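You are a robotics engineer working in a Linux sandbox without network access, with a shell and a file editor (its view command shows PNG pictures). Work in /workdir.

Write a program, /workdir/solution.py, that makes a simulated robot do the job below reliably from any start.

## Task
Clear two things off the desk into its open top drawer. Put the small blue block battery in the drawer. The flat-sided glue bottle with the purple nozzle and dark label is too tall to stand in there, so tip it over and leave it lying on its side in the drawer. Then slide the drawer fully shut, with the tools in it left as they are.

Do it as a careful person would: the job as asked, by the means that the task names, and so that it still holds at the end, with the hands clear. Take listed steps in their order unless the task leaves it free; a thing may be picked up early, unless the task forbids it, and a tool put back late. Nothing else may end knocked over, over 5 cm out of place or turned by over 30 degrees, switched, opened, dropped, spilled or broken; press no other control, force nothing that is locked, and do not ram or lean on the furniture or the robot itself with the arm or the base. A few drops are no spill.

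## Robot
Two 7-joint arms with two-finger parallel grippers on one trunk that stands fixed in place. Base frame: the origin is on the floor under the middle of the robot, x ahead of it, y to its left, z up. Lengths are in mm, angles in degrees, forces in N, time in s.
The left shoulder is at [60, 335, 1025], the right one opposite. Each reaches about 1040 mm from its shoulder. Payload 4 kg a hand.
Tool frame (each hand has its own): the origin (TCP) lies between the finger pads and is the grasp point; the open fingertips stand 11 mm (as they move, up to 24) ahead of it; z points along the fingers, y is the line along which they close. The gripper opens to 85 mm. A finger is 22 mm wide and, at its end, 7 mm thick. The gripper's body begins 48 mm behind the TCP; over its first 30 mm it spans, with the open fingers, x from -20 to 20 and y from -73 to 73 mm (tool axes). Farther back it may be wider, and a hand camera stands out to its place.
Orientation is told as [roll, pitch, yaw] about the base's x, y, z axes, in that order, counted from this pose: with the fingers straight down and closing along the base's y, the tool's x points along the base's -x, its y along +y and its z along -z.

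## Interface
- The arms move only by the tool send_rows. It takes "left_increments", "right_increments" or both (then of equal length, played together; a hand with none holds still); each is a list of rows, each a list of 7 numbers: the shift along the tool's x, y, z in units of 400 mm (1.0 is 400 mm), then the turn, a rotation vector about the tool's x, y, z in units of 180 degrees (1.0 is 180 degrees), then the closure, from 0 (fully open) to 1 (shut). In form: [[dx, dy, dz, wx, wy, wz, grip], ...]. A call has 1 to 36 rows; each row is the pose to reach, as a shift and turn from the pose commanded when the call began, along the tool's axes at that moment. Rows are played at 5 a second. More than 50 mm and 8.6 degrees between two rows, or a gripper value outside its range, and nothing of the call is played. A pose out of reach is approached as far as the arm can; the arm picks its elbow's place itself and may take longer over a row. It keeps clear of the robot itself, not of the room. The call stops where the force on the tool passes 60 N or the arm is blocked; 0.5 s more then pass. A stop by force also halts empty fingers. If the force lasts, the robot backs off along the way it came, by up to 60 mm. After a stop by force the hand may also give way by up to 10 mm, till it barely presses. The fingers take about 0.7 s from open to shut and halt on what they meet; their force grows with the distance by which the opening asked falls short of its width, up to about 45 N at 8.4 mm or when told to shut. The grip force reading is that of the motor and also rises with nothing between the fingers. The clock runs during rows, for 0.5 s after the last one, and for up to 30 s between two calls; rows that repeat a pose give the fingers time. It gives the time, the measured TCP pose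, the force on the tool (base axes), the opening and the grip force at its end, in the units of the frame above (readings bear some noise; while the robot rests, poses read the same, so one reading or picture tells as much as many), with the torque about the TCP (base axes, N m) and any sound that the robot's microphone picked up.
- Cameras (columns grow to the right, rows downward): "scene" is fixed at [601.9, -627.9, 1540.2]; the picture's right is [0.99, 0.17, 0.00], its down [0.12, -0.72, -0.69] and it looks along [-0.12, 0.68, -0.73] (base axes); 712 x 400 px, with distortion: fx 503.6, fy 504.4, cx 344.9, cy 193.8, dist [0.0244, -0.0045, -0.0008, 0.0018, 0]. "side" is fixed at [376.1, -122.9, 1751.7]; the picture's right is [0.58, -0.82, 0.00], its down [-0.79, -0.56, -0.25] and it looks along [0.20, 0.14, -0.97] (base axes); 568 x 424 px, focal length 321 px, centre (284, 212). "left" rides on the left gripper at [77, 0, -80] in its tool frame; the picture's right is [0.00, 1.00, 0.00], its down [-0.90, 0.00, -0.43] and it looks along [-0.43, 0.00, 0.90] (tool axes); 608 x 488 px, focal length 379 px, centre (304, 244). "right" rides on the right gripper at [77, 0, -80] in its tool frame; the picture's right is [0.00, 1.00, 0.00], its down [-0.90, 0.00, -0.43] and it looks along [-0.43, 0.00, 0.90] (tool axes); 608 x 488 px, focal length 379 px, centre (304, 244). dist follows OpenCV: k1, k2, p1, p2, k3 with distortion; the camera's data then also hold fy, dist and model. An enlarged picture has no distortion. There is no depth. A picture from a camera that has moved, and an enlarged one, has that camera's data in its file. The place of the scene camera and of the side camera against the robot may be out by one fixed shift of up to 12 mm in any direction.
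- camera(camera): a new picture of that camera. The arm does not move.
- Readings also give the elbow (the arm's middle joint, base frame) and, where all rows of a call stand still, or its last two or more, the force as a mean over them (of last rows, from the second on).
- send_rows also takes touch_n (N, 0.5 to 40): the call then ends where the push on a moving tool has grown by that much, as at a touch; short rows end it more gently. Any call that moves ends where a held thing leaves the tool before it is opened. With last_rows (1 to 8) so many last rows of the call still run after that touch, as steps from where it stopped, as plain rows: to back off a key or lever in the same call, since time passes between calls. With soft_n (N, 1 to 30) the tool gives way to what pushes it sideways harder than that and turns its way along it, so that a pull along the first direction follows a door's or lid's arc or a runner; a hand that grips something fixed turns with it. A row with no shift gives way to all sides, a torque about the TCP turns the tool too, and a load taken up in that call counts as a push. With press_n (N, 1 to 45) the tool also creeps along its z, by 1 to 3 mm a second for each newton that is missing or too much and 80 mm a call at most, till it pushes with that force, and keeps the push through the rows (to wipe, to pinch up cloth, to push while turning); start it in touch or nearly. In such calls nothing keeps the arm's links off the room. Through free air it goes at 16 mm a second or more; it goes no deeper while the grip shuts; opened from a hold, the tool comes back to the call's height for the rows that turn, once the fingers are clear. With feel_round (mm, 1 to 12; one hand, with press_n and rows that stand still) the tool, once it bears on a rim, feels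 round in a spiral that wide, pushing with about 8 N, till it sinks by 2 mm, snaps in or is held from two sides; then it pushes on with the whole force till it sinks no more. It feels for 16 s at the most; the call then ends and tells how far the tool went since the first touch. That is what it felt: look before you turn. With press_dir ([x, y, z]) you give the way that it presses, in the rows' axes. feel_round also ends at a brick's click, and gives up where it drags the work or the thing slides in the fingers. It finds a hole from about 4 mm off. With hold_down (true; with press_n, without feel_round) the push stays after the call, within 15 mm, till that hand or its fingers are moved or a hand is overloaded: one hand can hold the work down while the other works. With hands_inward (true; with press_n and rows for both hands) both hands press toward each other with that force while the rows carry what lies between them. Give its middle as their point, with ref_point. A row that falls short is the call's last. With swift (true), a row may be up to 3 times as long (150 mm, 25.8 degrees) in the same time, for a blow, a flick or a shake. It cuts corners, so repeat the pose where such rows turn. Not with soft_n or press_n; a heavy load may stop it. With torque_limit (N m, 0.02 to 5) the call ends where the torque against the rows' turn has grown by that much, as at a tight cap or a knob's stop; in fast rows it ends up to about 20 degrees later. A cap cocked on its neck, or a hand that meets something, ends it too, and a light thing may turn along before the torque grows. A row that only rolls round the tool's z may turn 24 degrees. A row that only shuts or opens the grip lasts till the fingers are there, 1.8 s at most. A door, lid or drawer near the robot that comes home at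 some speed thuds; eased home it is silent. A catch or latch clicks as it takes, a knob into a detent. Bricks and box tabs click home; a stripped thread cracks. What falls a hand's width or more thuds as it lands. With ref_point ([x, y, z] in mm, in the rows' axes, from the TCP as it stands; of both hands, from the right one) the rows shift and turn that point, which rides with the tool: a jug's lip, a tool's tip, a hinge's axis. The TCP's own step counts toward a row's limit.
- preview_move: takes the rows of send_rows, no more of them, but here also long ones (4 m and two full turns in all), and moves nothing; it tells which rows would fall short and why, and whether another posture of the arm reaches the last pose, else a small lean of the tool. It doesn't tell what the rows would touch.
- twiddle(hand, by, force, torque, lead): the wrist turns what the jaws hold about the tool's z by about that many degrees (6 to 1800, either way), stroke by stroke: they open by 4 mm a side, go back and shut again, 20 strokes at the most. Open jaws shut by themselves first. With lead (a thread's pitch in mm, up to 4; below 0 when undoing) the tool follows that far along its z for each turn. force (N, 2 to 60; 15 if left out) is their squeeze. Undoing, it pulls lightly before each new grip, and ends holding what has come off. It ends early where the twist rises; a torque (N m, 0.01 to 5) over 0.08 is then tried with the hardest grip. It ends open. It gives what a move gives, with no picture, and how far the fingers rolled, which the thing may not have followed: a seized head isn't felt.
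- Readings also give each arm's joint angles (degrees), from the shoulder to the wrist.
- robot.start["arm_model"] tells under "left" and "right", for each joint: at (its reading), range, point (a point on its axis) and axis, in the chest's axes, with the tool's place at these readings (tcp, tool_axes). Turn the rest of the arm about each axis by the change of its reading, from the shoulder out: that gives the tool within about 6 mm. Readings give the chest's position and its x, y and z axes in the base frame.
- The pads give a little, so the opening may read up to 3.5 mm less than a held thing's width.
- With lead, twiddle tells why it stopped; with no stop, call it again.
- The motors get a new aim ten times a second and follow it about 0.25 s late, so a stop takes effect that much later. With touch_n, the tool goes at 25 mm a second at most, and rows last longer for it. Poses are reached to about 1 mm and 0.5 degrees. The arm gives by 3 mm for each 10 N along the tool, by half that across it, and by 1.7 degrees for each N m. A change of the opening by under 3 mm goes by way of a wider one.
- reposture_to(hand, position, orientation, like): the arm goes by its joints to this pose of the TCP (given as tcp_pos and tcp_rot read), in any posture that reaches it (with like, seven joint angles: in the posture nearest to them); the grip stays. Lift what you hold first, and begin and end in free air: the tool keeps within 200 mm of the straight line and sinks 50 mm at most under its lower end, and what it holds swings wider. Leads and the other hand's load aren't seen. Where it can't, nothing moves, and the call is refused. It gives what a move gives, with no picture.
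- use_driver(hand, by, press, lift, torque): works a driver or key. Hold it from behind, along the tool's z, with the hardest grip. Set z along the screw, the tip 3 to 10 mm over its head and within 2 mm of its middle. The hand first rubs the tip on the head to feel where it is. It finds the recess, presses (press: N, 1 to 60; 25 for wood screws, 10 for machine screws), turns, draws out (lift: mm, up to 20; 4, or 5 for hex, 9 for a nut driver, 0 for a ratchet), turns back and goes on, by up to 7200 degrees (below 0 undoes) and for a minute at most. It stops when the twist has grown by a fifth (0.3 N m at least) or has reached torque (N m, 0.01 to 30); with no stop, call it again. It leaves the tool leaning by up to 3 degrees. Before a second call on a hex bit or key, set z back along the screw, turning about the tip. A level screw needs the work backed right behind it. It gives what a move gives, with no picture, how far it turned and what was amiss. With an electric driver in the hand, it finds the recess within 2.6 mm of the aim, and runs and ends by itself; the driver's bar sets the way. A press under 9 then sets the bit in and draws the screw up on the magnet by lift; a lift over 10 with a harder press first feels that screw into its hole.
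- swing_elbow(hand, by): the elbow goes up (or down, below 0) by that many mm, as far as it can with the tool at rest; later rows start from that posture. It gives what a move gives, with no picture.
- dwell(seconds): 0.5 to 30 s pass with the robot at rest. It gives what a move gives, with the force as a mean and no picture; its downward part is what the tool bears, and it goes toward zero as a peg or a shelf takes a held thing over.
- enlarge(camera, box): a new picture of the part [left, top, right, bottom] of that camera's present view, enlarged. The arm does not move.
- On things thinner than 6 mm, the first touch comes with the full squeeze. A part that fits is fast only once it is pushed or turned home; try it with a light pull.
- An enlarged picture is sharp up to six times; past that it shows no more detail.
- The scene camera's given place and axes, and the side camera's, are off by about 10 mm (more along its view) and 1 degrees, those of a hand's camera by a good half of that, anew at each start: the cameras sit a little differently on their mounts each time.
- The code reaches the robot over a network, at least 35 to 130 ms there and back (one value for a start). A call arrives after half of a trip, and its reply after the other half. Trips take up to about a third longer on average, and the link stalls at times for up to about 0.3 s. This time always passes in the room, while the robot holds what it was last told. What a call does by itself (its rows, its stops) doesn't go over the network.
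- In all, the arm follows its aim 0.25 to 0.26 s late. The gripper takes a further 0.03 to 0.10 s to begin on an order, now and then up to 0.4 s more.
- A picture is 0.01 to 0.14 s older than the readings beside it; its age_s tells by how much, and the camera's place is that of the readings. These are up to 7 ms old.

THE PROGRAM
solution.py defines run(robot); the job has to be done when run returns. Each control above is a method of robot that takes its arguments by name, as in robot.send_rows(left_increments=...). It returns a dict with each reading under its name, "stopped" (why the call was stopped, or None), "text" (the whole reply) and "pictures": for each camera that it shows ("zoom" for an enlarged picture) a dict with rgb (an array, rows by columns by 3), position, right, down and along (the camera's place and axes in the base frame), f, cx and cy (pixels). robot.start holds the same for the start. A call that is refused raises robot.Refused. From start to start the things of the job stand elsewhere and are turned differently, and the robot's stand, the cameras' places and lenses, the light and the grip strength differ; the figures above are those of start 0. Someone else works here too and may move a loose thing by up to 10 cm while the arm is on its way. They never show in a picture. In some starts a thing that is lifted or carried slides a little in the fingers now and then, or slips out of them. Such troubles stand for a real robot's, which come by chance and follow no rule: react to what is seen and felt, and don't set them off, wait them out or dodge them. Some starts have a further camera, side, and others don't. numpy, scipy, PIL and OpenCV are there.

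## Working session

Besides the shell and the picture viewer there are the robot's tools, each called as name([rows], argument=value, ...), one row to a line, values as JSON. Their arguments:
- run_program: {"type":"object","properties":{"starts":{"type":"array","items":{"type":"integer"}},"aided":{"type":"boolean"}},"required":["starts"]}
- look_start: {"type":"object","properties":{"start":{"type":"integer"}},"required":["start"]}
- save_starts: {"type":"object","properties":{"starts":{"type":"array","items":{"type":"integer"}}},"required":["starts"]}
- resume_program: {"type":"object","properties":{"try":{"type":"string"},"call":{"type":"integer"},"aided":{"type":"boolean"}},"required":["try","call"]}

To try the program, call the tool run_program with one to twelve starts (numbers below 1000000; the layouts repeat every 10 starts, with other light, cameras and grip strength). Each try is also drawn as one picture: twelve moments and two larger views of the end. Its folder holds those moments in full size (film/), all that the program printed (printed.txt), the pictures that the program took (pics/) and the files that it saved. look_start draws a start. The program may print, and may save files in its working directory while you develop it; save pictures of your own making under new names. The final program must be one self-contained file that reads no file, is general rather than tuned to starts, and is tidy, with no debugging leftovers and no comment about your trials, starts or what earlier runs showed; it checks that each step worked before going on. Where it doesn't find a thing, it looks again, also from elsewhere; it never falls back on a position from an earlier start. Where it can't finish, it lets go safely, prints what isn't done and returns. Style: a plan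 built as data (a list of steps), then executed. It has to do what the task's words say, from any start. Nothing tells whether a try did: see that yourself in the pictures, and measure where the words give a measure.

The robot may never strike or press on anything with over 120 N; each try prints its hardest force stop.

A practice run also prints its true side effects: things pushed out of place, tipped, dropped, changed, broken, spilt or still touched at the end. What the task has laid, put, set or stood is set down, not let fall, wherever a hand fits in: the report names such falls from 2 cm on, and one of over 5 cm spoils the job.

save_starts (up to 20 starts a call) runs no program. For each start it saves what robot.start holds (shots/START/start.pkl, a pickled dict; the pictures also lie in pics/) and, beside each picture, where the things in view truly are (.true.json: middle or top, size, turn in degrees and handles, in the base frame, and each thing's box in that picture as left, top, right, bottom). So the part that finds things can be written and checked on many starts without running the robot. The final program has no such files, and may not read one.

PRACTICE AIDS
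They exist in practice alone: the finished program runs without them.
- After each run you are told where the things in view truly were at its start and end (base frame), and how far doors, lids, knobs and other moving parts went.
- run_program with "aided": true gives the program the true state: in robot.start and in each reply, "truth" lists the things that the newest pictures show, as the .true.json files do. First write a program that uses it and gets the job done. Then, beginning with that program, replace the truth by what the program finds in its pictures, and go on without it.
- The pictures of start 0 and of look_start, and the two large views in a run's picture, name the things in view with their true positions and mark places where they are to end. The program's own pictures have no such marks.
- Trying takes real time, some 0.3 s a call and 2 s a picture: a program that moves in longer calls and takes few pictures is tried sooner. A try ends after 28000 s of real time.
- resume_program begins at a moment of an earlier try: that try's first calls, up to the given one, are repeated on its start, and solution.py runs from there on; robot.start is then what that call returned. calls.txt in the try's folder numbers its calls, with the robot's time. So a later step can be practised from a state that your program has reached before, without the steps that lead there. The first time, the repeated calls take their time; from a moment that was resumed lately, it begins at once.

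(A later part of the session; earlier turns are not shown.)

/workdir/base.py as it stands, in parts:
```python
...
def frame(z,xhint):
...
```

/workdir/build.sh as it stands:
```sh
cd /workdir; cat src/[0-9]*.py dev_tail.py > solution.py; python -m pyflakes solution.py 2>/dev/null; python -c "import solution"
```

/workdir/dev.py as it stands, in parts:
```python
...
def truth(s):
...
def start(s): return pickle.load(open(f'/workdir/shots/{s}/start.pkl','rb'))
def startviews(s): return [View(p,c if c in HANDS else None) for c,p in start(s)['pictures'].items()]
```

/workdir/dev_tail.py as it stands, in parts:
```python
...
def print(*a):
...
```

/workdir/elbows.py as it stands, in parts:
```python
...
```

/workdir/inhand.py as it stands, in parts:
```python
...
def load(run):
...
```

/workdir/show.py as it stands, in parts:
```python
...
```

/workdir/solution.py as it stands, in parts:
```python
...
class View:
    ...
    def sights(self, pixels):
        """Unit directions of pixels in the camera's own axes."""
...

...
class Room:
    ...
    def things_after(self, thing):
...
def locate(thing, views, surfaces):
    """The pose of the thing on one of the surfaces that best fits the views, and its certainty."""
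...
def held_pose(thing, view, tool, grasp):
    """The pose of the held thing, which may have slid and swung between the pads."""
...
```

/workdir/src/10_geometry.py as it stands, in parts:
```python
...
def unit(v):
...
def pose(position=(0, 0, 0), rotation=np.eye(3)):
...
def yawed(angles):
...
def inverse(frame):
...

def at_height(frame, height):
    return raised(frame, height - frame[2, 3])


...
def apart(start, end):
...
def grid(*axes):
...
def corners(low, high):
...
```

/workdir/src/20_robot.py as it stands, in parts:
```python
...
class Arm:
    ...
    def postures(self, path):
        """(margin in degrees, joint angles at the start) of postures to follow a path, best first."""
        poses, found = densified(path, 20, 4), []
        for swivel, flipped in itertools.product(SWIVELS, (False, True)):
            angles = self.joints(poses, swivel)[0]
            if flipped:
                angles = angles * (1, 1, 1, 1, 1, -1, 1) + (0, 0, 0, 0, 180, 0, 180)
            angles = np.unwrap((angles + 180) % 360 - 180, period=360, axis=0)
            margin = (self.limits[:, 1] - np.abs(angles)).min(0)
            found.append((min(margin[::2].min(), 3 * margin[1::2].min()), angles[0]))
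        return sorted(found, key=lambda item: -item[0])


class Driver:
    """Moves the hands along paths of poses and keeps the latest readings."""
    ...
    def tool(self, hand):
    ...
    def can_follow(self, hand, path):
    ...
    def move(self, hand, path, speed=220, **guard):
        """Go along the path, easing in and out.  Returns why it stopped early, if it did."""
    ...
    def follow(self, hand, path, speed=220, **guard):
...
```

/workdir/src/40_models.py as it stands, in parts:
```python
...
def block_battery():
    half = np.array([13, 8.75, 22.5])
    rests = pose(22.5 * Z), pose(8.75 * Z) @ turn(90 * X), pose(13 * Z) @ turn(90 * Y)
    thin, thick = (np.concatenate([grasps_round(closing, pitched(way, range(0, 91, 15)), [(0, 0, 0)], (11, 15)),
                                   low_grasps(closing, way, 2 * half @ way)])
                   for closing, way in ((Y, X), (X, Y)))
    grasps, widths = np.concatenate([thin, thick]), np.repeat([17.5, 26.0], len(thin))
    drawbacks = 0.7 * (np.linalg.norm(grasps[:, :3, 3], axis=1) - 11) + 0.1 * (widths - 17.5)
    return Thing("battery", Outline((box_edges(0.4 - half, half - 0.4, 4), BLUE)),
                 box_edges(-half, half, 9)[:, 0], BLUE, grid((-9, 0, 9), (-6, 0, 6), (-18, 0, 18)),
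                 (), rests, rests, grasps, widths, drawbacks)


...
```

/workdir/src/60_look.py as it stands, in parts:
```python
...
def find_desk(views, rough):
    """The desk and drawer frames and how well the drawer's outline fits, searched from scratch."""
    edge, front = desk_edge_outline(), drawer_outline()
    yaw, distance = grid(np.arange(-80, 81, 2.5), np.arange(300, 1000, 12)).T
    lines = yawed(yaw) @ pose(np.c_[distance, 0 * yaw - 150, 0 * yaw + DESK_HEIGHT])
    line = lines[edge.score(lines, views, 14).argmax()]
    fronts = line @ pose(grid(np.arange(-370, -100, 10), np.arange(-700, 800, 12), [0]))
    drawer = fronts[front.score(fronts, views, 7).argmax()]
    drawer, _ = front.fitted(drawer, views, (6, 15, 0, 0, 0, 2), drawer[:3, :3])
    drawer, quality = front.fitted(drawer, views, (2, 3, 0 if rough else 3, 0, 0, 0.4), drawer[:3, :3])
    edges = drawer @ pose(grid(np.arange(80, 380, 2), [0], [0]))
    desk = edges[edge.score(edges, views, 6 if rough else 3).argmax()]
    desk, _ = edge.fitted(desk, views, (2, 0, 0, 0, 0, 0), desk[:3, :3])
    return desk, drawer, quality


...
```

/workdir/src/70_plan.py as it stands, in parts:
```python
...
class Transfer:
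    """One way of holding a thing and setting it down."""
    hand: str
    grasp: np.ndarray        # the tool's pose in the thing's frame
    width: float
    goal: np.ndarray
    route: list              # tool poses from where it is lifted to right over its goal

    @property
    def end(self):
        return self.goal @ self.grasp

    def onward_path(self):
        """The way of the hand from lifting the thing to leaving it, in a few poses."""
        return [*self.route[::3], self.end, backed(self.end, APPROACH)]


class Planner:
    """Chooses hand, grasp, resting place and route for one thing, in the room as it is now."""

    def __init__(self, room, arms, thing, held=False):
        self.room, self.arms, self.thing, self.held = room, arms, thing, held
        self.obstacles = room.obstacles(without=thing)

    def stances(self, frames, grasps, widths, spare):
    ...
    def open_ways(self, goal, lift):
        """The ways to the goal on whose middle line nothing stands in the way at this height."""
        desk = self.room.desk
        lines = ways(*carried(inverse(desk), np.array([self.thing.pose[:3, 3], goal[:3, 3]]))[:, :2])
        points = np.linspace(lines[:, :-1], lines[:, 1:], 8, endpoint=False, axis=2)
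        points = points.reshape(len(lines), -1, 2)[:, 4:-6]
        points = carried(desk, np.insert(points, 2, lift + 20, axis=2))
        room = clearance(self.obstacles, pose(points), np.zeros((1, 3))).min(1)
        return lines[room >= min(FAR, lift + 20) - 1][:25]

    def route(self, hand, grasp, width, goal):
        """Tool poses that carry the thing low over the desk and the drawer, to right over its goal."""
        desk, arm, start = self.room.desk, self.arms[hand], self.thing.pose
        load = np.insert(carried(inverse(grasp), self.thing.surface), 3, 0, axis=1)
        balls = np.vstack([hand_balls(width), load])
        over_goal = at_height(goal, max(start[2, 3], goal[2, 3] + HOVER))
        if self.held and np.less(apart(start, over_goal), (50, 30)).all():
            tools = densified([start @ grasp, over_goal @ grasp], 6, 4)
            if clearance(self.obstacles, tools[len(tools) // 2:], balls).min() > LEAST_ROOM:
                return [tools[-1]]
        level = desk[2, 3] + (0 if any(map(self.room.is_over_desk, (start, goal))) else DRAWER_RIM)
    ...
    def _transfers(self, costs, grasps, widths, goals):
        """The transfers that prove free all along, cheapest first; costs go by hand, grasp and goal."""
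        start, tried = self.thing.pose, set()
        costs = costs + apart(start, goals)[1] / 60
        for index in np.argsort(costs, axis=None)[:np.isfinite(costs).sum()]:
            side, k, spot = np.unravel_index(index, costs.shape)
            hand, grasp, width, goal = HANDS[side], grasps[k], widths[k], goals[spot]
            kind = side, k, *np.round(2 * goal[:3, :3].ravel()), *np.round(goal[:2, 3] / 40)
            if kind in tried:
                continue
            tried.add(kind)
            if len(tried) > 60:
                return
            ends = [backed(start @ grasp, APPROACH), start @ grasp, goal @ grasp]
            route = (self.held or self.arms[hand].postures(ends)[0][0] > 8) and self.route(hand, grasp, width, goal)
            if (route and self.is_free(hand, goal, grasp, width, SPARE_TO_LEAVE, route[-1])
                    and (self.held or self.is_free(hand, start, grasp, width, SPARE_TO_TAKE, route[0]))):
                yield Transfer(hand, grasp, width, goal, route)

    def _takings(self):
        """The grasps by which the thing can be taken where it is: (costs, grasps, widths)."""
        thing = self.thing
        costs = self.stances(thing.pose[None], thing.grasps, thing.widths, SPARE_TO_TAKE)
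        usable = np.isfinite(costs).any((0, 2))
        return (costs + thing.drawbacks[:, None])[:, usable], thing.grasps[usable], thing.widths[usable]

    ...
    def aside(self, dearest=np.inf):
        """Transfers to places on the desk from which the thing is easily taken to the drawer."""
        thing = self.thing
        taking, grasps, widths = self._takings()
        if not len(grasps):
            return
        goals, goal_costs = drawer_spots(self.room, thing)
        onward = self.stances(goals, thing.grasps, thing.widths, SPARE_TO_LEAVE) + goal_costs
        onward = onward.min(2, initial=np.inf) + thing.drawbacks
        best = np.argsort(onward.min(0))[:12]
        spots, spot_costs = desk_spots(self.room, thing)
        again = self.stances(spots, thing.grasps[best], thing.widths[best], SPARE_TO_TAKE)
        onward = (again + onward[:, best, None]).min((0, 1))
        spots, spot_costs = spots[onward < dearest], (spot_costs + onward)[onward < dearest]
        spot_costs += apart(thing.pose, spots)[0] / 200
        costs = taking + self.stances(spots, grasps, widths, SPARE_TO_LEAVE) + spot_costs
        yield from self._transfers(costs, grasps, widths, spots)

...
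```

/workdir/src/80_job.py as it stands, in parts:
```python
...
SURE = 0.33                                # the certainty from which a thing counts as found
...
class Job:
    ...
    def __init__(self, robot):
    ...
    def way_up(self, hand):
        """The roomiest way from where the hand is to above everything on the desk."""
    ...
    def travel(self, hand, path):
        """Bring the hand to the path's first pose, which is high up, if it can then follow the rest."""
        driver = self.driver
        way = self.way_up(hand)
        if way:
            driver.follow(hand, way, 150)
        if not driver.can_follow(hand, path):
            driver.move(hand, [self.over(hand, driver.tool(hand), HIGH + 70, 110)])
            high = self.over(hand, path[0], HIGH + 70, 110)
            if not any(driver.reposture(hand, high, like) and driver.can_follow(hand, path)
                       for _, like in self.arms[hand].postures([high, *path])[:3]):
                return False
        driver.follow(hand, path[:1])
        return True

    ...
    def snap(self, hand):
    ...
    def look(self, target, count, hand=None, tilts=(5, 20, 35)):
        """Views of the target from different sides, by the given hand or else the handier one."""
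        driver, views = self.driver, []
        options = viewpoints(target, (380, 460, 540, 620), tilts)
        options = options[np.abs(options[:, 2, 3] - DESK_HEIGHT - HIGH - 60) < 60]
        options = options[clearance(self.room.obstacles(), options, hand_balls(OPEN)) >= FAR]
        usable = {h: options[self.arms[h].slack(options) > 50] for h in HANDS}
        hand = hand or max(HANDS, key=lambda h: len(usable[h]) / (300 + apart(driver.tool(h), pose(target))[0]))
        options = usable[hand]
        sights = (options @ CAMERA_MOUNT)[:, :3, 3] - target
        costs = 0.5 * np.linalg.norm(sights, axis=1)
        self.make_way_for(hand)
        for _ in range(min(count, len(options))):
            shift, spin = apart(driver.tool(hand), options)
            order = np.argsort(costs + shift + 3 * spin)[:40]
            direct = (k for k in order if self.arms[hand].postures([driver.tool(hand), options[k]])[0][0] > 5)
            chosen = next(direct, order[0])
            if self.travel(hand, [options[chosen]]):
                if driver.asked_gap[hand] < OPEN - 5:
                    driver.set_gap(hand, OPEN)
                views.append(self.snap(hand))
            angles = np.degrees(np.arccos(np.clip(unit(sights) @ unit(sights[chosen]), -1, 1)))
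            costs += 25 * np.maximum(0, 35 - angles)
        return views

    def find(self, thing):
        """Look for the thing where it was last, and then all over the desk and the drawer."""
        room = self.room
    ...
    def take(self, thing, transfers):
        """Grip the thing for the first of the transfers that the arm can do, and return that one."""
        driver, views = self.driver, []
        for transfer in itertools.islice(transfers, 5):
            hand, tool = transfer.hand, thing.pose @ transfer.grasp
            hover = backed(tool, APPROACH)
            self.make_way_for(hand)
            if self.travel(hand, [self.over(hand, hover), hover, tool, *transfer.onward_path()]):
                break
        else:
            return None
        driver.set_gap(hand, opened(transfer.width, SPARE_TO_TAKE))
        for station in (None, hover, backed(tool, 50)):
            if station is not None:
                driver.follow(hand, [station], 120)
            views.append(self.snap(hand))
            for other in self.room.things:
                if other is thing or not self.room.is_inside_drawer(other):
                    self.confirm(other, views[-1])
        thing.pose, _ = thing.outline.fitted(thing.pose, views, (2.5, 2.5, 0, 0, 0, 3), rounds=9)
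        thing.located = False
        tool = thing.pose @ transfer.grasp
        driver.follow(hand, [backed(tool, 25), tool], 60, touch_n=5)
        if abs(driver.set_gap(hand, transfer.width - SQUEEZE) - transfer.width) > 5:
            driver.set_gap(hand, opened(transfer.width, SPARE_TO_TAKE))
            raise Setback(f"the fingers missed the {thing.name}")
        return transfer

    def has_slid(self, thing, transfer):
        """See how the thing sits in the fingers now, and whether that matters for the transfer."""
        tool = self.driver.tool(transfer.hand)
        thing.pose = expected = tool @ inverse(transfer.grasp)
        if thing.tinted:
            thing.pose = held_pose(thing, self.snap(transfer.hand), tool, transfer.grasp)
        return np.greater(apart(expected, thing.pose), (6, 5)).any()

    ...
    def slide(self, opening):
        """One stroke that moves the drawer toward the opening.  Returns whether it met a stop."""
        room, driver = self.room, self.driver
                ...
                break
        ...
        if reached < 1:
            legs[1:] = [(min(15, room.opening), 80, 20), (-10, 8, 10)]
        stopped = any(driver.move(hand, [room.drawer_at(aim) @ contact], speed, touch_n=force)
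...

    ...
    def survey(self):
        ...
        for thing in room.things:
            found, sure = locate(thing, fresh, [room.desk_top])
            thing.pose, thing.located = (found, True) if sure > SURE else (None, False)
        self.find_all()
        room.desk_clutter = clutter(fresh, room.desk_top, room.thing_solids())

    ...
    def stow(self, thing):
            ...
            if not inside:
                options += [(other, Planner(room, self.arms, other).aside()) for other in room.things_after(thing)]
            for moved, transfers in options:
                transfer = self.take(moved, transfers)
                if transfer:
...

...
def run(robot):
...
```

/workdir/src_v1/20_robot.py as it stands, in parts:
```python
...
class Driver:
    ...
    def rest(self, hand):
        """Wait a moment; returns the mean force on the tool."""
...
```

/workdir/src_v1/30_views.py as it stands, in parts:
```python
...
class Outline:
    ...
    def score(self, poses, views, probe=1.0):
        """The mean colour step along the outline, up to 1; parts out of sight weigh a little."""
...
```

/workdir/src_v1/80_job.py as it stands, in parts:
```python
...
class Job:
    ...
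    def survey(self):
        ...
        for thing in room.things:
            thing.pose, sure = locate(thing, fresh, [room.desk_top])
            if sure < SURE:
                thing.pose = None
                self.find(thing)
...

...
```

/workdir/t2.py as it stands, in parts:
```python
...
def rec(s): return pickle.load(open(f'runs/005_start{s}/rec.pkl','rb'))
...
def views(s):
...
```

```bash
cd /workdir && grep -l REFUSED runs/00[89]*/log.txt; python show.py 008_start7 137 154 | grep -v "^ *$" | cut -c1-230; python show.py 009_start19 80 88 | cut -c1-200
```

```text
runs/008_start7/log.txt
runs/009_start14/log.txt
[137] send_rows move<follow<slide<<genexpr><shut {'left_increments': 17} 
      313.1 [378.8 -24.6 634. ] [ 73.8 -29.9 -15.2] F [ 0.4 -0.8  1.3] q [ 76 112  48  10   1 119 105] el [159 -48 864] left hand out of reach, approached as far as the arm can: row 16 (row 16: joint 6 at its end (1 is at the shou
[138] send_rows move<follow<travel<slide<<genexpr> {'left_increments': 17} 
      317.6 [ 379.5  -23.1 1038.7] [ 73.6 -29.9 -15. ] F [-0.3 -0.6 -0.5] q [ 90  68  54  52  20 112 131] el [  66  -61 1178] 
[139] preview_move can_follow<travel<slide<<genexpr><shut {'left_increments': 5} 
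      left hand would fall short: row 3 (row 3: joint 6 at its end (1 is at the shoulder); short by 11.0 mm and 0.0 degrees; another posture of the arm reaches the last pose)
[140] send_rows move<travel<slide<<genexpr><shut {'left_increments': 6} 
      320.1 [ 359.    36.8 1110.2] [ 73.6 -29.9 -15.1] F [-0.1  0.5  0.5] q [ 94  53  49  68  30 109 127] el [  42  -11 1272] 
[141] reposture_to reposture<<genexpr><travel<slide<<genexpr> {'hand': 'left', 'position': [359.8023895935503,
      322.1 [ 360.3   35.6 1110.4] [ 73.6 -30.  -14.7] F [ 0.1  0.2 -0.4] q [ 83  48  23  66  42 117 116] el [ 102   15 1301] 
[142] preview_move can_follow<<genexpr><travel<slide<<genexpr> {'left_increments': 5} 
      left hand would fall short: row 3 (row 3: joint 6 at its end (1 is at the shoulder); short by 11.0 mm and 0.0 degrees; another posture of the arm reaches the last pose)
[143] preview_move can_follow<travel<slide<<genexpr><shut {'left_increments': 7} 
      left hand would fall short: row 2, 3, 4, 5, 6, 7 (row 2: joint 6, 7 at its end (1 is at the shoulder); short by 32.0 mm and 59.0 degrees; another posture of the arm reaches the last pose)
[144] send_rows move<travel<slide<<genexpr><shut {'left_increments': 4} 
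      323.9 [ 360.2   36.1 1110. ] [ 73.6 -30.  -14.7] F [-0.4  1.1  0.6] q [ 84  49  25  66  41 117 116] el [ 101   12 1300] 
[145] reposture_to reposture<<genexpr><travel<slide<<genexpr> {'hand': 'left', 'position': [359.8023895935503,
      333.7 [ 359.2   34.8 1109.9] [-73.5  30.2 165.4] F [-0.8 -0.3 -0.2] q [ 83  48  23  66  42 117 -65] el [ 104   16 1301] 
[146] preview_move can_follow<<genexpr><travel<slide<<genexpr> {'left_increments': 5} 
      left hand would fall short: row 3 (row 3: joint 6 at its end (1 is at the shoulder); short by 6.0 mm and 0.0 degrees; another posture of the arm reaches the last pose)
[147] reposture_to reposture<<genexpr><travel<slide<<genexpr> {'hand': 'left', 'position': [359.8023895935503,
      349.8 [ 359.8   35.3 1109.4] [-74.   30.2 164.9] F [0.3 0.2 0.7] q [  83   49   23   67 -138 -117  115] el [ 102   17 1299] 
[148] preview_move can_follow<<genexpr><travel<slide<<genexpr> {'left_increments': 5} 
      left hand would fall short: row 3 (row 3: joint 5, 6 at its end (1 is at the shoulder); short by 11.0 mm and 0.0 degrees; another posture of the arm reaches the last pose)
[149] reposture_to reposture<<genexpr><travel<slide<<genexpr> {'hand': 'left', 'position': [359.8023895935503,
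      350.6 [ 359.8   35.3 1109.6] [-74.   30.3 164.9] F [-0.2 -0.3  0.3] q [  83   48   23   67 -138 -117  115] el [ 104   20 1300] 
[150] preview_move can_follow<<genexpr><travel<slide<<genexpr> {'left_increments': 5} 
      left hand would fall short: row 3 (row 3: joint 5, 6 at its end (1 is at the shoulder); short by 11.0 mm and 0.0 degrees; another posture of the arm reaches the last pose)
[151] preview_move can_follow<travel<slide<<genexpr><shut {'left_increments': 6} 
      left hand would fall short: row 2, 3, 4, 5, 6 (row 2: joint 6, 7 at its end (1 is at the shoulder); short by 4.0 mm and 4.0 degrees; another posture of the arm reaches the last pose)
[152] send_rows move<travel<slide<<genexpr><shut {'left_increments': 4} 
      352.3 [ 359.    34.6 1110.5] [-74.   30.2 164.9] F [-0.7  0.7  0.8] q [  83   48   23   66 -138 -117  115] el [ 105   18 1301] 
[153] reposture_to reposture<<genexpr><travel<slide<<genexpr> {'hand': 'left', 'position': [411.6081612556483,
      368.4 [ 411.9  -19.1 1110.3] [ -0.2 -45.1  45. ] F [ 0.7 -0.2 -0.3] q [ 69  33   0  66  41 100  67] el [ 148  118 1376] 
[154] preview_move can_follow<<genexpr><travel<slide<<genexpr> {'left_increments': 4} 
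      every row is in reach
[80] camera picture<_snap2<look<survey<succeeds {'camera': 'left'} 
      taken
[81] preview_move can_follow<travel<look<survey<succeeds {'left_increments': 1} 
      every row is in reach
[82] send_rows move<follow<travel<look<survey {'left_increments': 9} 
      152.3 [ 626.2  277.2 1085.4] [-29.9   1.4  24.4] F [ 0.  -0.8 -0.8] q [-32  35 -42  67  -5  73 154] el [ 259  461 1375] 
[83] camera picture<_snap2<look<survey<succeeds {'camera': 'left'} 
      taken
[84] preview_move can_follow<travel<look<survey<succeeds {'left_increments': 3} 
      every row is in reach
[85] send_rows move<follow<travel<look<survey {'left_increments': 20} 
      157.1 [ 744.7  193.2 1056.5] [  5.1  20.5 151.8] F [-0.1 -0.2  0.3] q [ 4 44 -5 43 -9 76 23] el [ 354  317 1326] 
[86] camera picture<_snap2<look<survey<succeeds {'camera': 'left'} 
      taken
[87] preview_move can_follow<travel<park<withdraw<succeeds {'left_increments': 2} 
      every row is in reach
[88] send_rows move<follow<travel<park<withdraw {'left_increments': 17} 
      191.3 [ 380.   481.6 1099.9] [ 0.1 -0.1 49.9] F [-0.4  0.3 -0.5] q [-42   6 -19  90   2  84 153] el [  88  364 1443] 
```

```bash
cd /workdir && python show.py 009_start14 83 92 | cut -c1-250; grep -n "took\|REFUSED" runs/009_start14/log.txt | cut -c1-200; grep -A1 "^\[8[5-9]\]" runs/009_start14/replies.txt | grep reposture | cut -c1-500
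```

```text
[83] send_rows set_gap<look<find<find_all<stow {'left_increments': 3} 
      210.5 [ 444.   -38.5 1043.6] [   9.9    2.9 -117.6] F [ 0.2 -0.4 -0.5] q [  11   49  -86   74 -121  -94   33] el [ 373  284 1306] 
[84] camera picture<_snap2<look<find<find_all {'camera': 'left'} 
      taken
[85] preview_move can_follow<travel<look<find<find_all {'left_increments': 1} 
      left hand would fall short: row 1 (row 1: the arm would meet the robot's body; short by 16.0 mm and 2.0 degrees; no clear posture reaches the last pose from here; it does with the tool turned by [4.0, 14.0, 4.0] degrees about the base axes)
[86] send_rows move<travel<look<find<find_all {'left_increments': 5} 
      212.3 [ 442.1  -36.5 1108.4] [   9.9    2.9 -117.6] F [0.2 0.6 0.7] q [  13   46  -87   64 -122 -102   38] el [ 349  274 1323] 
[87] preview_move can_follow<travel<take<stow<succeeds {'left_increments': 10} 
      every row is in reach
[88] send_rows move<follow<travel<take<stow {'left_increments': 14} 
      223.0 [ 663.8  331.5 1041.5] [  -0.9   82.2 -134. ] F [0.3 0.2 0.1] q [   3   49  -41  104  -69 -102   41] el [ 378  320 1303] 
[89] send_rows set_gap<take<stow<succeeds<run {'left_increments': 3} 
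      224.2 [ 663.9  331.2 1041.6] [  -0.7   82.1 -133.7] F [ 0.1 -0.1  0.3] q [   3   49  -42  104  -69 -102   41] el [ 375  319 1301] 
[90] camera picture<_snap2<take<stow<succeeds {'camera': 'left'} 
      taken
[91] send_rows move<follow<take<stow<succeeds {'left_increments': 13} 
      227.9 [663.6 331.5 814.6] [  -0.7   82.2 -133.8] F [ 0.   0.3 -0.2] q [  12   75  -25   99  -64 -101   17] el [ 458  247 1136] 
[92] camera picture<_snap2<take<stow<succeeds {'camera': 'left'} 
      taken
17:[72] took battery ('left w18 grasp [-8.  0. 13.] [ 0.5  0.  -0.9] cam -0.5 goal [-224.  -32. -134.] [0. 0. 1.] lift 56', 17.4, 26.9)
23:[86] REFUSED reposture_to the robot refused reposture_to: it found no way there; nothing moved
25:[86] REFUSED reposture_to the robot refused reposture_to: it found no way there; nothing moved
27:[86] REFUSED reposture_to the robot refused reposture_to: it found no way there; nothing moved
33:[96] took glue bottle ('left w66 grasp [  0.   4. -11.] [-0.  -1.  -0.1] cam 1.0 goal [ -82.   86. -135.] [-0.8  0.6  0. ] lift 69', 64.9, 26.3)
```

```bash
cd /workdir && cat > t17.py <<'EOF'
from inhand import *
from multiprocessing import Pool
import re
def rough(s):
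    t0=time.time(); T=truth(s); d,dr,q=find_desk(startviews(s),True)
    return '%d rough err desk %.0f drawer %.0f %.1f q %.2f (%.1fs)'%(s,apart(T['desk'],d)[0],*apart(T['drawer'],dr),q,time.time()-t0)
def fine(run):
    s=int(run.split('start')[1]); T=truth(s); V,D=load(run); V=[v for v in V if v.x['desk'] is None][:8]
    t0=time.time(); d,dr,q=find_desk(V,False)
    return '%s fine err desk %.1f drawer %.1f %.1f q %.2f (%.1fs)'%(run,apart(T['desk'],d)[0],*apart(T['drawer'],dr),q,time.time()-t0)
if __name__=='__main__':
    with Pool(4) as p:
        if 'r' in sys.argv[1]:
            for r in p.map(rough,sorted(int(x) for x in os.listdir('shots'))): print(r)
        if 'f' in sys.argv[1]:
            for r in p.map(fine,[r for r in sorted(os.listdir('runs')) if r>'008' and os.path.exists(f'runs/{r}/rec.pkl')]): print(r)
EOF
nproc; python - <<'EOF'
p='/workdir/src/60_look.py'; s=open(p).read()
s=s.replace('''    line = lines[edge.score(lines, views, 14).argmax()]
    fronts = line @ pose(grid(np.arange(-370, -100, 10), np.arange(-700, 800, 12), [0]))''','''    line = lines[edge.score(lines, views, 14).argmax()]      # the desk's edge, or else the drawer's front
    fronts = line @ pose(grid(np.arange(-370, 60, 10), np.arange(-700, 800, 12), [0]))''')
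open(p,'w').write(s)
EOF
OMP_NUM_THREADS=1 python t17.py rf
```

```text
2
0 rough err desk 7 drawer 10 0.3 q 0.37 (13.0s)
1 rough err desk 6 drawer 3 0.7 q 0.44 (11.2s)
2 rough err desk 8 drawer 3 0.6 q 0.48 (11.4s)
3 rough err desk 4 drawer 3 0.3 q 0.51 (11.5s)
4 rough err desk 57 drawer 9 1.1 q 0.31 (10.5s)
5 rough err desk 2 drawer 9 0.0 q 0.39 (10.4s)
6 rough err desk 5 drawer 5 0.4 q 0.40 (14.2s)
7 rough err desk 8 drawer 9 0.2 q 0.42 (10.5s)
8 rough err desk 8 drawer 8 0.3 q 0.38 (13.0s)
9 rough err desk 12 drawer 4 0.2 q 0.34 (11.7s)
10 rough err desk 9 drawer 11 0.5 q 0.47 (12.4s)
11 rough err desk 9 drawer 9 0.2 q 0.42 (10.4s)
12 rough err desk 4 drawer 6 0.4 q 0.52 (9.6s)
13 rough err desk 69 drawer 9 3.4 q 0.24 (12.1s)
14 rough err desk 8 drawer 4 0.5 q 0.46 (11.1s)
15 rough err desk 8 drawer 2 0.3 q 0.48 (12.3s)
16 rough err desk 6 drawer 1 0.2 q 0.44 (6.4s)
17 rough err desk 5 drawer 6 0.1 q 0.44 (5.8s)
18 rough err desk 66 drawer 4 0.6 q 0.35 (6.8s)
19 rough err desk 8 drawer 4 0.7 q 0.41 (5.7s)
008_start4 fine err desk 1.2 drawer 1.4 0.0 q 0.67 (18.9s)
008_start5 fine err desk 0.8 drawer 0.8 0.0 q 0.66 (21.5s)
008_start6 fine err desk 1.5 drawer 1.1 0.1 q 0.64 (20.9s)
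008_start7 fine err desk 1.4 drawer 1.0 0.1 q 0.60 (18.7s)
008_start8 fine err desk 1.5 drawer 1.5 0.2 q 0.63 (18.2s)
008_start9 fine err desk 2.0 drawer 1.4 0.1 q 0.65 (20.3s)
009_start11 fine err desk 1.7 drawer 0.7 0.2 q 0.66 (20.1s)
009_start12 fine err desk 1.2 drawer 0.9 0.1 q 0.66 (20.1s)
009_start13 fine err desk 1.4 drawer 1.3 0.1 q 0.64 (20.8s)
009_start14 fine err desk 1.2 drawer 1.4 0.1 q 0.63 (19.8s)
009_start15 fine err desk 1.3 drawer 1.1 0.1 q 0.66 (15.6s)
009_start16 fine err desk 1.9 drawer 1.9 0.1 q 0.64 (20.9s)
009_start17 fine err desk 2.4 drawer 2.6 0.0 q 0.59 (20.7s)
009_start18 fine err desk 0.8 drawer 1.3 0.1 q 0.62 (22.1s)
009_start19 fine err desk 1.3 drawer 1.5 0.1 q 0.67 (21.5s)
009_start20 fine err desk 1.3 drawer 1.1 0.0 q 0.67 (19.7s)
```

save_starts(starts=[100,101,102,103,104,105,106,107,108,109,110,111,112,113,114,115,116,117,118,119])

```text
shots/100: start.pkl, pics/000_scene.true.json, pics/000_right.true.json, pics/000_left.true.json, pics/000_side.true.json
shots/101: start.pkl, pics/000_scene.true.json, pics/000_right.true.json, pics/000_left.true.json, pics/000_side.true.json
shots/102: start.pkl, pics/000_scene.true.json, pics/000_right.true.json, pics/000_left.true.json, pics/000_side.true.json
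shots/103: start.pkl, pics/000_scene.true.json, pics/000_right.true.json, pics/000_left.true.json, pics/000_side.true.json
shots/104: start.pkl, pics/000_scene.true.json, pics/000_right.true.json, pics/000_left.true.json, pics/000_side.true.json
shots/105: start.pkl, pics/000_scene.true.json, pics/000_right.true.json, pics/000_left.true.json, pics/000_side.true.json
shots/106: start.pkl, pics/000_scene.true.json, pics/000_right.true.json, pics/000_left.true.json, pics/000_side.true.json
shots/107: start.pkl, pics/000_scene.true.json, pics/000_right.true.json, pics/000_left.true.json, pics/000_side.true.json
shots/108: start.pkl, pics/000_scene.true.json, pics/000_right.true.json, pics/000_left.true.json, pics/000_side.true.json
shots/109: start.pkl, pics/000_scene.true.json, pics/000_right.true.json, pics/000_left.true.json, pics/000_side.true.json
shots/110: start.pkl, pics/000_scene.true.json, pics/000_right.true.json, pics/000_left.true.json, pics/000_side.true.json
shots/111: start.pkl, pics/000_scene.true.json, pics/000_right.true.json, pics/000_left.true.json, pics/000_side.true.json
shots/112: start.pkl, pics/000_scene.true.json, pics/000_right.true.json, pics/000_left.true.json, pics/000_side.true.json
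shots/113: start.pkl, pics/000_scene.true.json, pics/000_right.true.json, pics/000_left.true.json, pics/000_side.true.json
shots/114: start.pkl, pics/000_scene.true.json, pics/000_right.true.json, pics/000_left.true.json, pics/000_side.true.json
shots/115: start.pkl, pics/000_scene.true.json, pics/000_right.true.json, pics/000_left.true.json, pics/000_side.true.json
shots/116: start.pkl, pics/000_scene.true.json, pics/000_right.true.json, pics/000_left.true.json, pics/000_side.true.json
shots/117: start.pkl, pics/000_scene.true.json, pics/000_right.true.json, pics/000_left.true.json, pics/000_side.true.json
shots/118: start.pkl, pics/000_scene.true.json, pics/000_right.true.json, pics/000_left.true.json, pics/000_side.true.json
shots/119: start.pkl, pics/000_scene.true.json, pics/000_right.true.json, pics/000_left.true.json, pics/000_side.true.json
```

```bash
cd /workdir && sed -i 's/Pool(4)/Pool(2)/; s/sorted(int(x) for x in os.listdir(.shots.))/sorted(int(x) for x in os.listdir("shots") if int(x)>=100)/' t17.py && OMP_NUM_THREADS=1 python t17.py r; python - <<'EOF'
from dev import *
for s in range(10):
    T=truth(s); D=inverse(T['desk'])
    print(s,'desk',T['desk'][:2,3],round(np.degrees(np.arctan2(T['desk'][1,0],T['desk'][0,0]))),'bat',(D@T['battery'])[:2,3],'bottle',(D@T['bottle'])[:2,3])
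EOF
```

```text
100 rough err desk 4 drawer 10 0.9 q 0.50 (5.9s)
101 rough err desk 2 drawer 2 0.3 q 0.51 (5.5s)
102 rough err desk 19 drawer 4 1.4 q 0.38 (4.9s)
103 rough err desk 5 drawer 4 0.3 q 0.47 (6.4s)
104 rough err desk 71 drawer 15 3.9 q 0.27 (5.2s)
105 rough err desk 8 drawer 1 0.0 q 0.38 (5.0s)
106 rough err desk 14 drawer 5 0.5 q 0.30 (5.8s)
107 rough err desk 12 drawer 10 0.1 q 0.39 (4.3s)
108 rough err desk 6 drawer 2 0.7 q 0.41 (3.8s)
109 rough err desk 7 drawer 4 0.8 q 0.51 (5.9s)
110 rough err desk 65 drawer 6 0.1 q 0.45 (4.2s)
111 rough err desk 10 drawer 5 0.3 q 0.48 (4.8s)
112 rough err desk 25 drawer 7 0.3 q 0.35 (4.7s)
113 rough err desk 3 drawer 3 0.1 q 0.29 (4.2s)
114 rough err desk 1 drawer 8 1.1 q 0.41 (4.8s)
115 rough err desk 14 drawer 16 0.5 q 0.45 (4.6s)
116 rough err desk 19 drawer 9 0.2 q 0.38 (4.8s)
117 rough err desk 3 drawer 8 1.1 q 0.32 (4.9s)
118 rough err desk 5 drawer 4 0.2 q 0.32 (5.4s)
119 rough err desk 4 drawer 3 0.3 q 0.51 (4.5s)
0 desk [ 690. -170.] 0 bat [ 11. 337.] bottle [171. 420.]
1 desk [ 690. -120.] 0 bat [174. 325.] bottle [ 94. 308.]
2 desk [ 690. -120.] 0 bat [206. 316.] bottle [185. 404.]
3 desk [ 690. -120.] 0 bat [214. 342.] bottle [ 86. 250.]
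4 desk [ 690. -120.] 0 bat [218. 447.] bottle [ 51. 535.]
5 desk [ 640. -120.] 0 bat [138. 263.] bottle [173. 411.]
6 desk [785.4 -20.6] 45 bat [ 82.2 294.9] bottle [ 78.7 157. ]
7 desk [608.4 367.4] 45 bat [194.7 373.4] bottle [ 46.2 172.5]
8 desk [690. -70.] 0 bat [ 28. 210.] bottle [109. 270.]
9 desk [ 640. -170.] 0 bat [ 19. 114.] bottle [208. 365.]
```

```bash
cd /workdir && python - <<'EOF'
def sub(p,*pairs):
    s=open(p).read()
    for a,b in pairs:
        assert s.count(a)==1,(p,a,s.count(a))
        s=s.replace(a,b)
    open(p,'w').write(s)
sub('src/20_robot.py',
('''            found.append((min(margin[::2].min(), 3 * margin[1::2].min()), angles[0]))
        return sorted(found, key=lambda item: -item[0])
''','''            found.append((min(margin[::2].min(), 3 * margin[1::2].min(), 50 - swivel / 5), angles[0]))
        return sorted(found, key=lambda item: -item[0])
'''))
sub('src/10_geometry.py',
('''def at_height(''','''def twisted(frame, by):
    """The pose, turned on the spot about the vertical."""
    return pose(frame[:3, 3], (yawed(by) @ frame)[:3, :3])


def at_height('''))
sub('src/40_models.py',
("                 (), rests, rests, grasps","                 (corners(-half, half),), rests, rests, grasps"))
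sub('src/70_plan.py',
('''    route: list              # tool poses from where it is lifted to right over its goal
''','''    route: list              # tool poses from where it is lifted to right over its goal
    twist: float             # by how much the closing fingers turn it where it lies
'''),
('''    def __init__(self, room, arms, thing, held=False):
        self.room, self.arms, self.thing, self.held = room, arms, thing, held
''','''    def __init__(self, room, arms, thing, held=False, twist=0):
        self.room, self.arms, self.thing, self.held, self.twist = room, arms, thing, held, twist
        self.start = twisted(thing.pose, twist)
'''),
("np.array([self.thing.pose[:3, 3], goal[:3, 3]])","np.array([self.start[:3, 3], goal[:3, 3]])"),
("self.room.desk, self.arms[hand], self.thing.pose","self.room.desk, self.arms[hand], self.start"),
("start, tried = self.thing.pose, set()","start, tried = self.start, set()"),
("yield Transfer(hand, grasp, width, goal, route)","yield Transfer(hand, grasp, width, goal, route, self.twist)"),
("self.stances(thing.pose[None], thing.grasps","self.stances(self.start[None], thing.grasps"),
("spot_costs += apart(thing.pose, spots)[0] / 200","spot_costs += apart(self.start, spots)[0] / 200"),
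)
sub('src/80_job.py',
('''        """Bring the hand to the path's first pose, which is high up, if it can then follow the rest."""
        driver = self.driver
        way = self.way_up(hand)
        if way:
            driver.follow(hand, way, 150)
        if not driver.can_follow(hand, path):
''','''        """Bring the hand to the path's first pose, which is high up, if it can then follow the rest.

        Before it goes on down, the arm takes a posture with the elbow up and the joints far from their ends.
        """
        driver = self.driver
        way = self.way_up(hand)
        if way:
            driver.follow(hand, way, 150)
        if len(path) > 1 or not driver.can_follow(hand, path):
'''),
('''        for _ in range(min(count, len(options))):
            shift''','''        for _ in range(min(count + 3, len(options))):
            shift'''),
('''                views.append(self.snap(hand))
            angles = np.degrees(np.arccos(np.clip(unit(sights) @ unit(sights[chosen]), -1, 1)))
            costs += 25 * np.maximum(0, 35 - angles)
        return views
''','''                views.append(self.snap(hand))
            if len(views) == count:
                break
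            angles = np.degrees(np.arccos(np.clip(unit(sights) @ unit(sights[chosen]), -1, 1)))
            costs += 25 * np.maximum(0, 35 - angles)
        return views
'''),
("hand, tool = transfer.hand, thing.pose @ transfer.grasp","hand, tool = transfer.hand, twisted(thing.pose, transfer.twist) @ transfer.grasp"),
("        tool = thing.pose @ transfer.grasp\n        driver.follow","        tool = twisted(thing.pose, transfer.twist) @ transfer.grasp\n        driver.follow"),
('''        thing.pose = expected = tool @ inverse(transfer.grasp)
        if thing.tinted:
            thing.pose = held_pose(thing, self.snap(transfer.hand), tool, transfer.grasp)
        return np.greater(apart(expected, thing.pose), (6, 5)).any()''','''        thing.pose = held_pose(thing, self.snap(transfer.hand), tool, transfer.grasp)
        return np.greater(apart(tool @ inverse(transfer.grasp), thing.pose), (6, 5)).any()'''),
('''            found, sure = locate(thing, fresh, [room.desk_top])
            thing.pose, thing.located = (found, True) if sure > SURE else (None, False)
''','''            thing.pose, sure = locate(thing, fresh, [room.desk_top])
            thing.located = sure > SURE + 0.15
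'''),
('''                options += [(other, Planner(room, self.arms, other).aside()) for other in room.things_after(thing)]
''','''                options += [(other, Planner(room, self.arms, other).aside()) for other in room.things_after(thing)]
                options += [(thing, Planner(room, self.arms, thing, twist=by).aside()) for by in (15, -15)]
'''),
('''            legs[1:] = [(min(15, room.opening), 80, 20), (-10, 8, 10)]''','''            legs[1:] = [(min(20, room.opening), 80, 20), (min(5, room.opening), 10, 10), (-10, 3, 10)]'''),
)
EOF
sh build.sh; cat > /tmp/thud.py <<'EOF'
import sys
src=open('/workdir/solution.py').read()
src+='''
def run(robot):
    d=Driver(robot); h='right'; T=d.tool(h)
    for dx,sp in %s:
        print(dx,sp,d.move(h,[pose((dx,0,0))@T],sp,touch_n=10),d.tool(h)[:3,3],d.readings['t'],[p for p in d.readings['text'].split('\\n') if 'heard' in p])
''' % sys.argv[1]
open('/workdir/solution.py','w').write(src)
EOF
python /tmp/thud.py "[(5,8),(9,3),(25,3)]"; grep -n "^19[0-5]\|^ *19[0-5]" runs/009_start20/calls.txt | cut -c1-150
```

```text
190:190 475.4 s send_rows
191:191 479.3 s send_rows
192:192 481.3 s send_rows
193:193 483.5 s send_rows
194:194 487.3 s send_rows
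195:195 488.8 s send_rows
```

resume_program(try="009_start20", call=193)

```text
start 20: the program ran to its end; ended at 492 s after 3 calls; force stops 0; side effects: desk drawer3 is still touched; picture: runs/011_start20/film.png
truly, at the start (base frame, mm): block battery middle [701.0, 167.0, 774.0], turned -126.0 degrees; top desk drawer floor top [640.0, -170.0, 594.0], turned -90.0 degrees; glue bottle middle [861.0, 250.0, 837.0], turned 162.0 degrees; top desk drawer middle [643.0, -170.0, 621.0], slid to 300.0 (shut 0.0, open 380.0); tape measure middle [505.0, -280.0, 627.0], turned -82.0 degrees; insulating tape middle [515.0, -125.0, 603.0], turned -50.0 degrees; pliers middle [597.0, -182.0, 602.0], turned -86.0 degrees; insulating tape middle [510.0, -50.0, 603.0], turned -90.0 degrees; microfibre cloth middle [842.0, -232.0, 753.0]; marker pen middle [700.0, -245.0, 603.0], turned -100.0 degrees
truly, at the end (base frame, mm): block battery middle [888.0, -53.0, 618.0], turned -90.0 degrees; glue bottle middle [973.0, -103.0, 615.0], turned 12.0 degrees; top desk drawer middle [943.0, -170.0, 621.0], slid to -0.0 (shut 0.0, open 380.0); insulating tape middle [815.0, -125.0, 603.0], turned -50.0 degrees; insulating tape middle [810.0, -50.0, 603.0], turned -90.0 degrees; pliers middle [897.0, -182.0, 602.0], turned -86.0 degrees; microfibre cloth middle [842.0, -232.0, 753.0]; middle desk drawer middle [941.0, -170.0, 443.0], slid to 0.0 (shut 0.0, open 380.0); notebook middle [905.0, -105.0, 405.0], turned -90.0 degrees; marker pen middle [1000.0, -245.0, 603.0], turned -100.0 degrees; pencil middle [1060.0, -160.0, 598.0], turned -85.0 degrees; sponge middle [1030.0, -160.0, 766.0]
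truly, parts that move: top desk drawer slides from 0 (shut) to 380 (open) mm: 300 at the start, -0 to 368.8 on the way, -0 at the end; tester slider slides from 0 (shut) to 14 (open) mm: -0 at the start, -0 to -0 on the way, -0 at the end; sprung jaw slides from 0 (shut) to 3 (open) mm: -0 at the start, -0 to -0 on the way, -0 at the end; middle desk drawer slides from 0 (shut) to 380 (open) mm: 0 at the start, 0 to 0 on the way, 0 at the end
[1] 5 8 None [ 693.8 -169.3  610.6] 485.1 []
[2] 9 3 None [ 696.8 -169.5  610.6] 487.7 []
[3] 25 3 stopped in row 21 (right hand): the force on the tool changed by as much as was asked; the commanded pose now lies on the row's line, as far along as the tool got [ 704.  -169.2  611.4] 492.4 []
```

```bash
cd /workdir && sh build.sh && tail -3 solution.py && grep -n "twist" src/*.py | wc -l && grep -n "legs\[1:\]" src/80_job.py
```

```text
        j = _state.get('job')
        note('cpu', round(_time.process_time() - t0), 't', j and j.driver.readings['t'])
        _pk.dump(dict(rec=_rec, errors=j and j.errors), open('rec.pkl', 'wb'))
9
263:            legs[1:] = [(min(20, room.opening), 80, 20), (min(5, room.opening), 10, 10), (-10, 3, 10)]
```

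run_program(starts=[13,16,17,19])

```text
start 13: the program ran to its end; ended at 472 s after 193 calls; force stops 0; side effects: none; picture: runs/012_start13/film.png
truly, at the start (base frame, mm): block battery middle [904.0, 222.0, 774.0], turned -88.0 degrees; top desk drawer floor top [640.0, -120.0, 594.0], turned -90.0 degrees; glue bottle middle [776.0, 130.0, 837.0], turned 137.0 degrees; top desk drawer middle [643.0, -120.0, 621.0], slid to 300.0 (shut 0.0, open 380.0)
truly, at the end (base frame, mm): block battery middle [903.0, -253.0, 618.0], turned -180.0 degrees; glue bottle middle [961.0, -37.0, 615.0], turned -131.0 degrees; top desk drawer middle [943.0, -120.0, 621.0], slid to -0.0 (shut 0.0, open 380.0)
truly, parts that move: top desk drawer slides from 0 (shut) to 380 (open) mm: 300 at the start, -0 to 369.2 on the way, -0 at the end; tester slider slides from 0 (shut) to 14 (open) mm: -0 at the start, -0 to -0 on the way, -0 at the end; sprung jaw slides from 0 (shut) to 3 (open) mm: -0 at the start, -0 to -0 on the way, -0 at the end; middle desk drawer slides from 0 (shut) to 380 (open) mm: 0 at the start, 0 to 0 on the way, 0 at the end
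[193] Done.

start 16: the program ran to its end; ended at 378 s after 146 calls; force stops 0; side effects: none; picture: runs/012_start16/film.png
truly, at the start (base frame, mm): block battery middle [635.0, 246.0, 774.0], turned -37.0 degrees; top desk drawer floor top [750.0, -57.0, 594.0], turned -45.0 degrees; glue bottle middle [730.0, 146.0, 837.0], turned -139.0 degrees; top desk drawer middle [752.0, -54.0, 621.0], slid to 300.0 (shut 0.0, open 380.0); battery tester middle [779.0, 430.0, 764.0], turned -42.0 degrees; tester slider middle [809.0, 416.0, 773.0], slid to -0.0 (shut 0.0, open 14.0)
truly, at the end (base frame, mm): block battery middle [919.0, 51.0, 618.0], turned -75.0 degrees; glue bottle middle [923.0, 235.0, 615.0], turned 87.0 degrees; top desk drawer middle [964.0, 158.0, 621.0], slid to -0.0 (shut 0.0, open 380.0); red holder lead middle [559.0, 680.0, 751.0]
truly, parts that move: top desk drawer slides from 0 (shut) to 380 (open) mm: 300 at the start, -0 to 369.8 on the way, -0 at the end; tester slider slides from 0 (shut) to 14 (open) mm: -0 at the start, -0 to -0 on the way, -0 at the end; sprung jaw slides from 0 (shut) to 3 (open) mm: -0 at the start, -0 to -0 on the way, -0 at the end; middle desk drawer slides from 0 (shut) to 380 (open) mm: 0 at the start, 0 to 0 on the way, 0 at the end
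[146] Done.

start 17: the program ran to its end; ended at 423 s after 178 calls; force stops 0; side effects: none; picture: runs/012_start17/film.png
truly, at the start (base frame, mm): block battery middle [482.0, 769.0, 774.0], turned 174.0 degrees; top desk drawer floor top [573.0, 332.0, 594.0], turned -45.0 degrees; glue bottle middle [519.0, 522.0, 837.0], turned 69.0 degrees; top desk drawer middle [575.0, 335.0, 621.0], slid to 300.0 (shut 0.0, open 380.0)
truly, at the end (base frame, mm): block battery middle [741.0, 440.0, 618.0], turned 165.0 degrees; glue bottle middle [733.0, 621.0, 615.0], turned -81.0 degrees; top desk drawer middle [787.0, 547.0, 621.0], slid to -0.0 (shut 0.0, open 380.0)
truly, parts that move: top desk drawer slides from 0 (shut) to 380 (open) mm: 300 at the start, -0 to 370.8 on the way, -0 at the end; tester slider slides from 0 (shut) to 14 (open) mm: -0 at the start, -0 to -0 on the way, -0 at the end; sprung jaw slides from 0 (shut) to 3 (open) mm: -0 at the start, -0 to -0 on the way, -0 at the end; middle desk drawer slides from 0 (shut) to 380 (open) mm: 0 at the start, 0 to 0 on the way, 0 at the end
[100] carrying the glue bottle: the left hand was stopped on its way: stopped in row 12 (left hand): the held thing left the tool; the commanded pose is now the measured one
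[178] Done.

start 19: the program ran to its end; ended at 398 s after 164 calls; force stops 0; side effects: none; picture: runs/012_start19/film.png
truly, at the start (base frame, mm): block battery middle [659.0, -56.0, 774.0], turned -173.0 degrees; top desk drawer floor top [590.0, -170.0, 594.0], turned -90.0 degrees; glue bottle middle [848.0, 195.0, 837.0], turned -64.0 degrees; top desk drawer middle [593.0, -170.0, 621.0], slid to 300.0 (shut 0.0, open 380.0); microfibre cloth middle [792.0, -232.0, 753.0]; tape measure middle [455.0, -280.0, 627.0], turned -82.0 degrees; marker pen middle [650.0, -245.0, 603.0], turned -100.0 degrees; pliers middle [547.0, -182.0, 602.0], turned -86.0 degrees; insulating tape middle [465.0, -125.0, 603.0], turned -50.0 degrees; pencil middle [710.0, -160.0, 598.0], turned -85.0 degrees
truly, at the end (base frame, mm): block battery middle [792.0, -211.0, 618.0], turned -149.0 degrees; glue bottle middle [923.0, -97.0, 615.0], turned 180.0 degrees; top desk drawer middle [893.0, -170.0, 621.0], slid to -0.0 (shut 0.0, open 380.0)
truly, parts that move: top desk drawer slides from 0 (shut) to 380 (open) mm: 300 at the start, -0 to 371 on the way, -0 at the end; tester slider slides from 0 (shut) to 14 (open) mm: -0 at the start, -0 to -0 on the way, -0 at the end; middle desk drawer slides from 0 (shut) to 380 (open) mm: 0 at the start, 0 to 0 on the way, 0 at the end; sprung jaw slides from 0 (shut) to 3 (open) mm: -0 at the start, -0 to -0 on the way, -0 at the end; connector lever seven turns from 0 (shut) to 16 (open) degrees: -0 at the start, -0 to -0 on the way, -0 at the end
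[164] Done.
```

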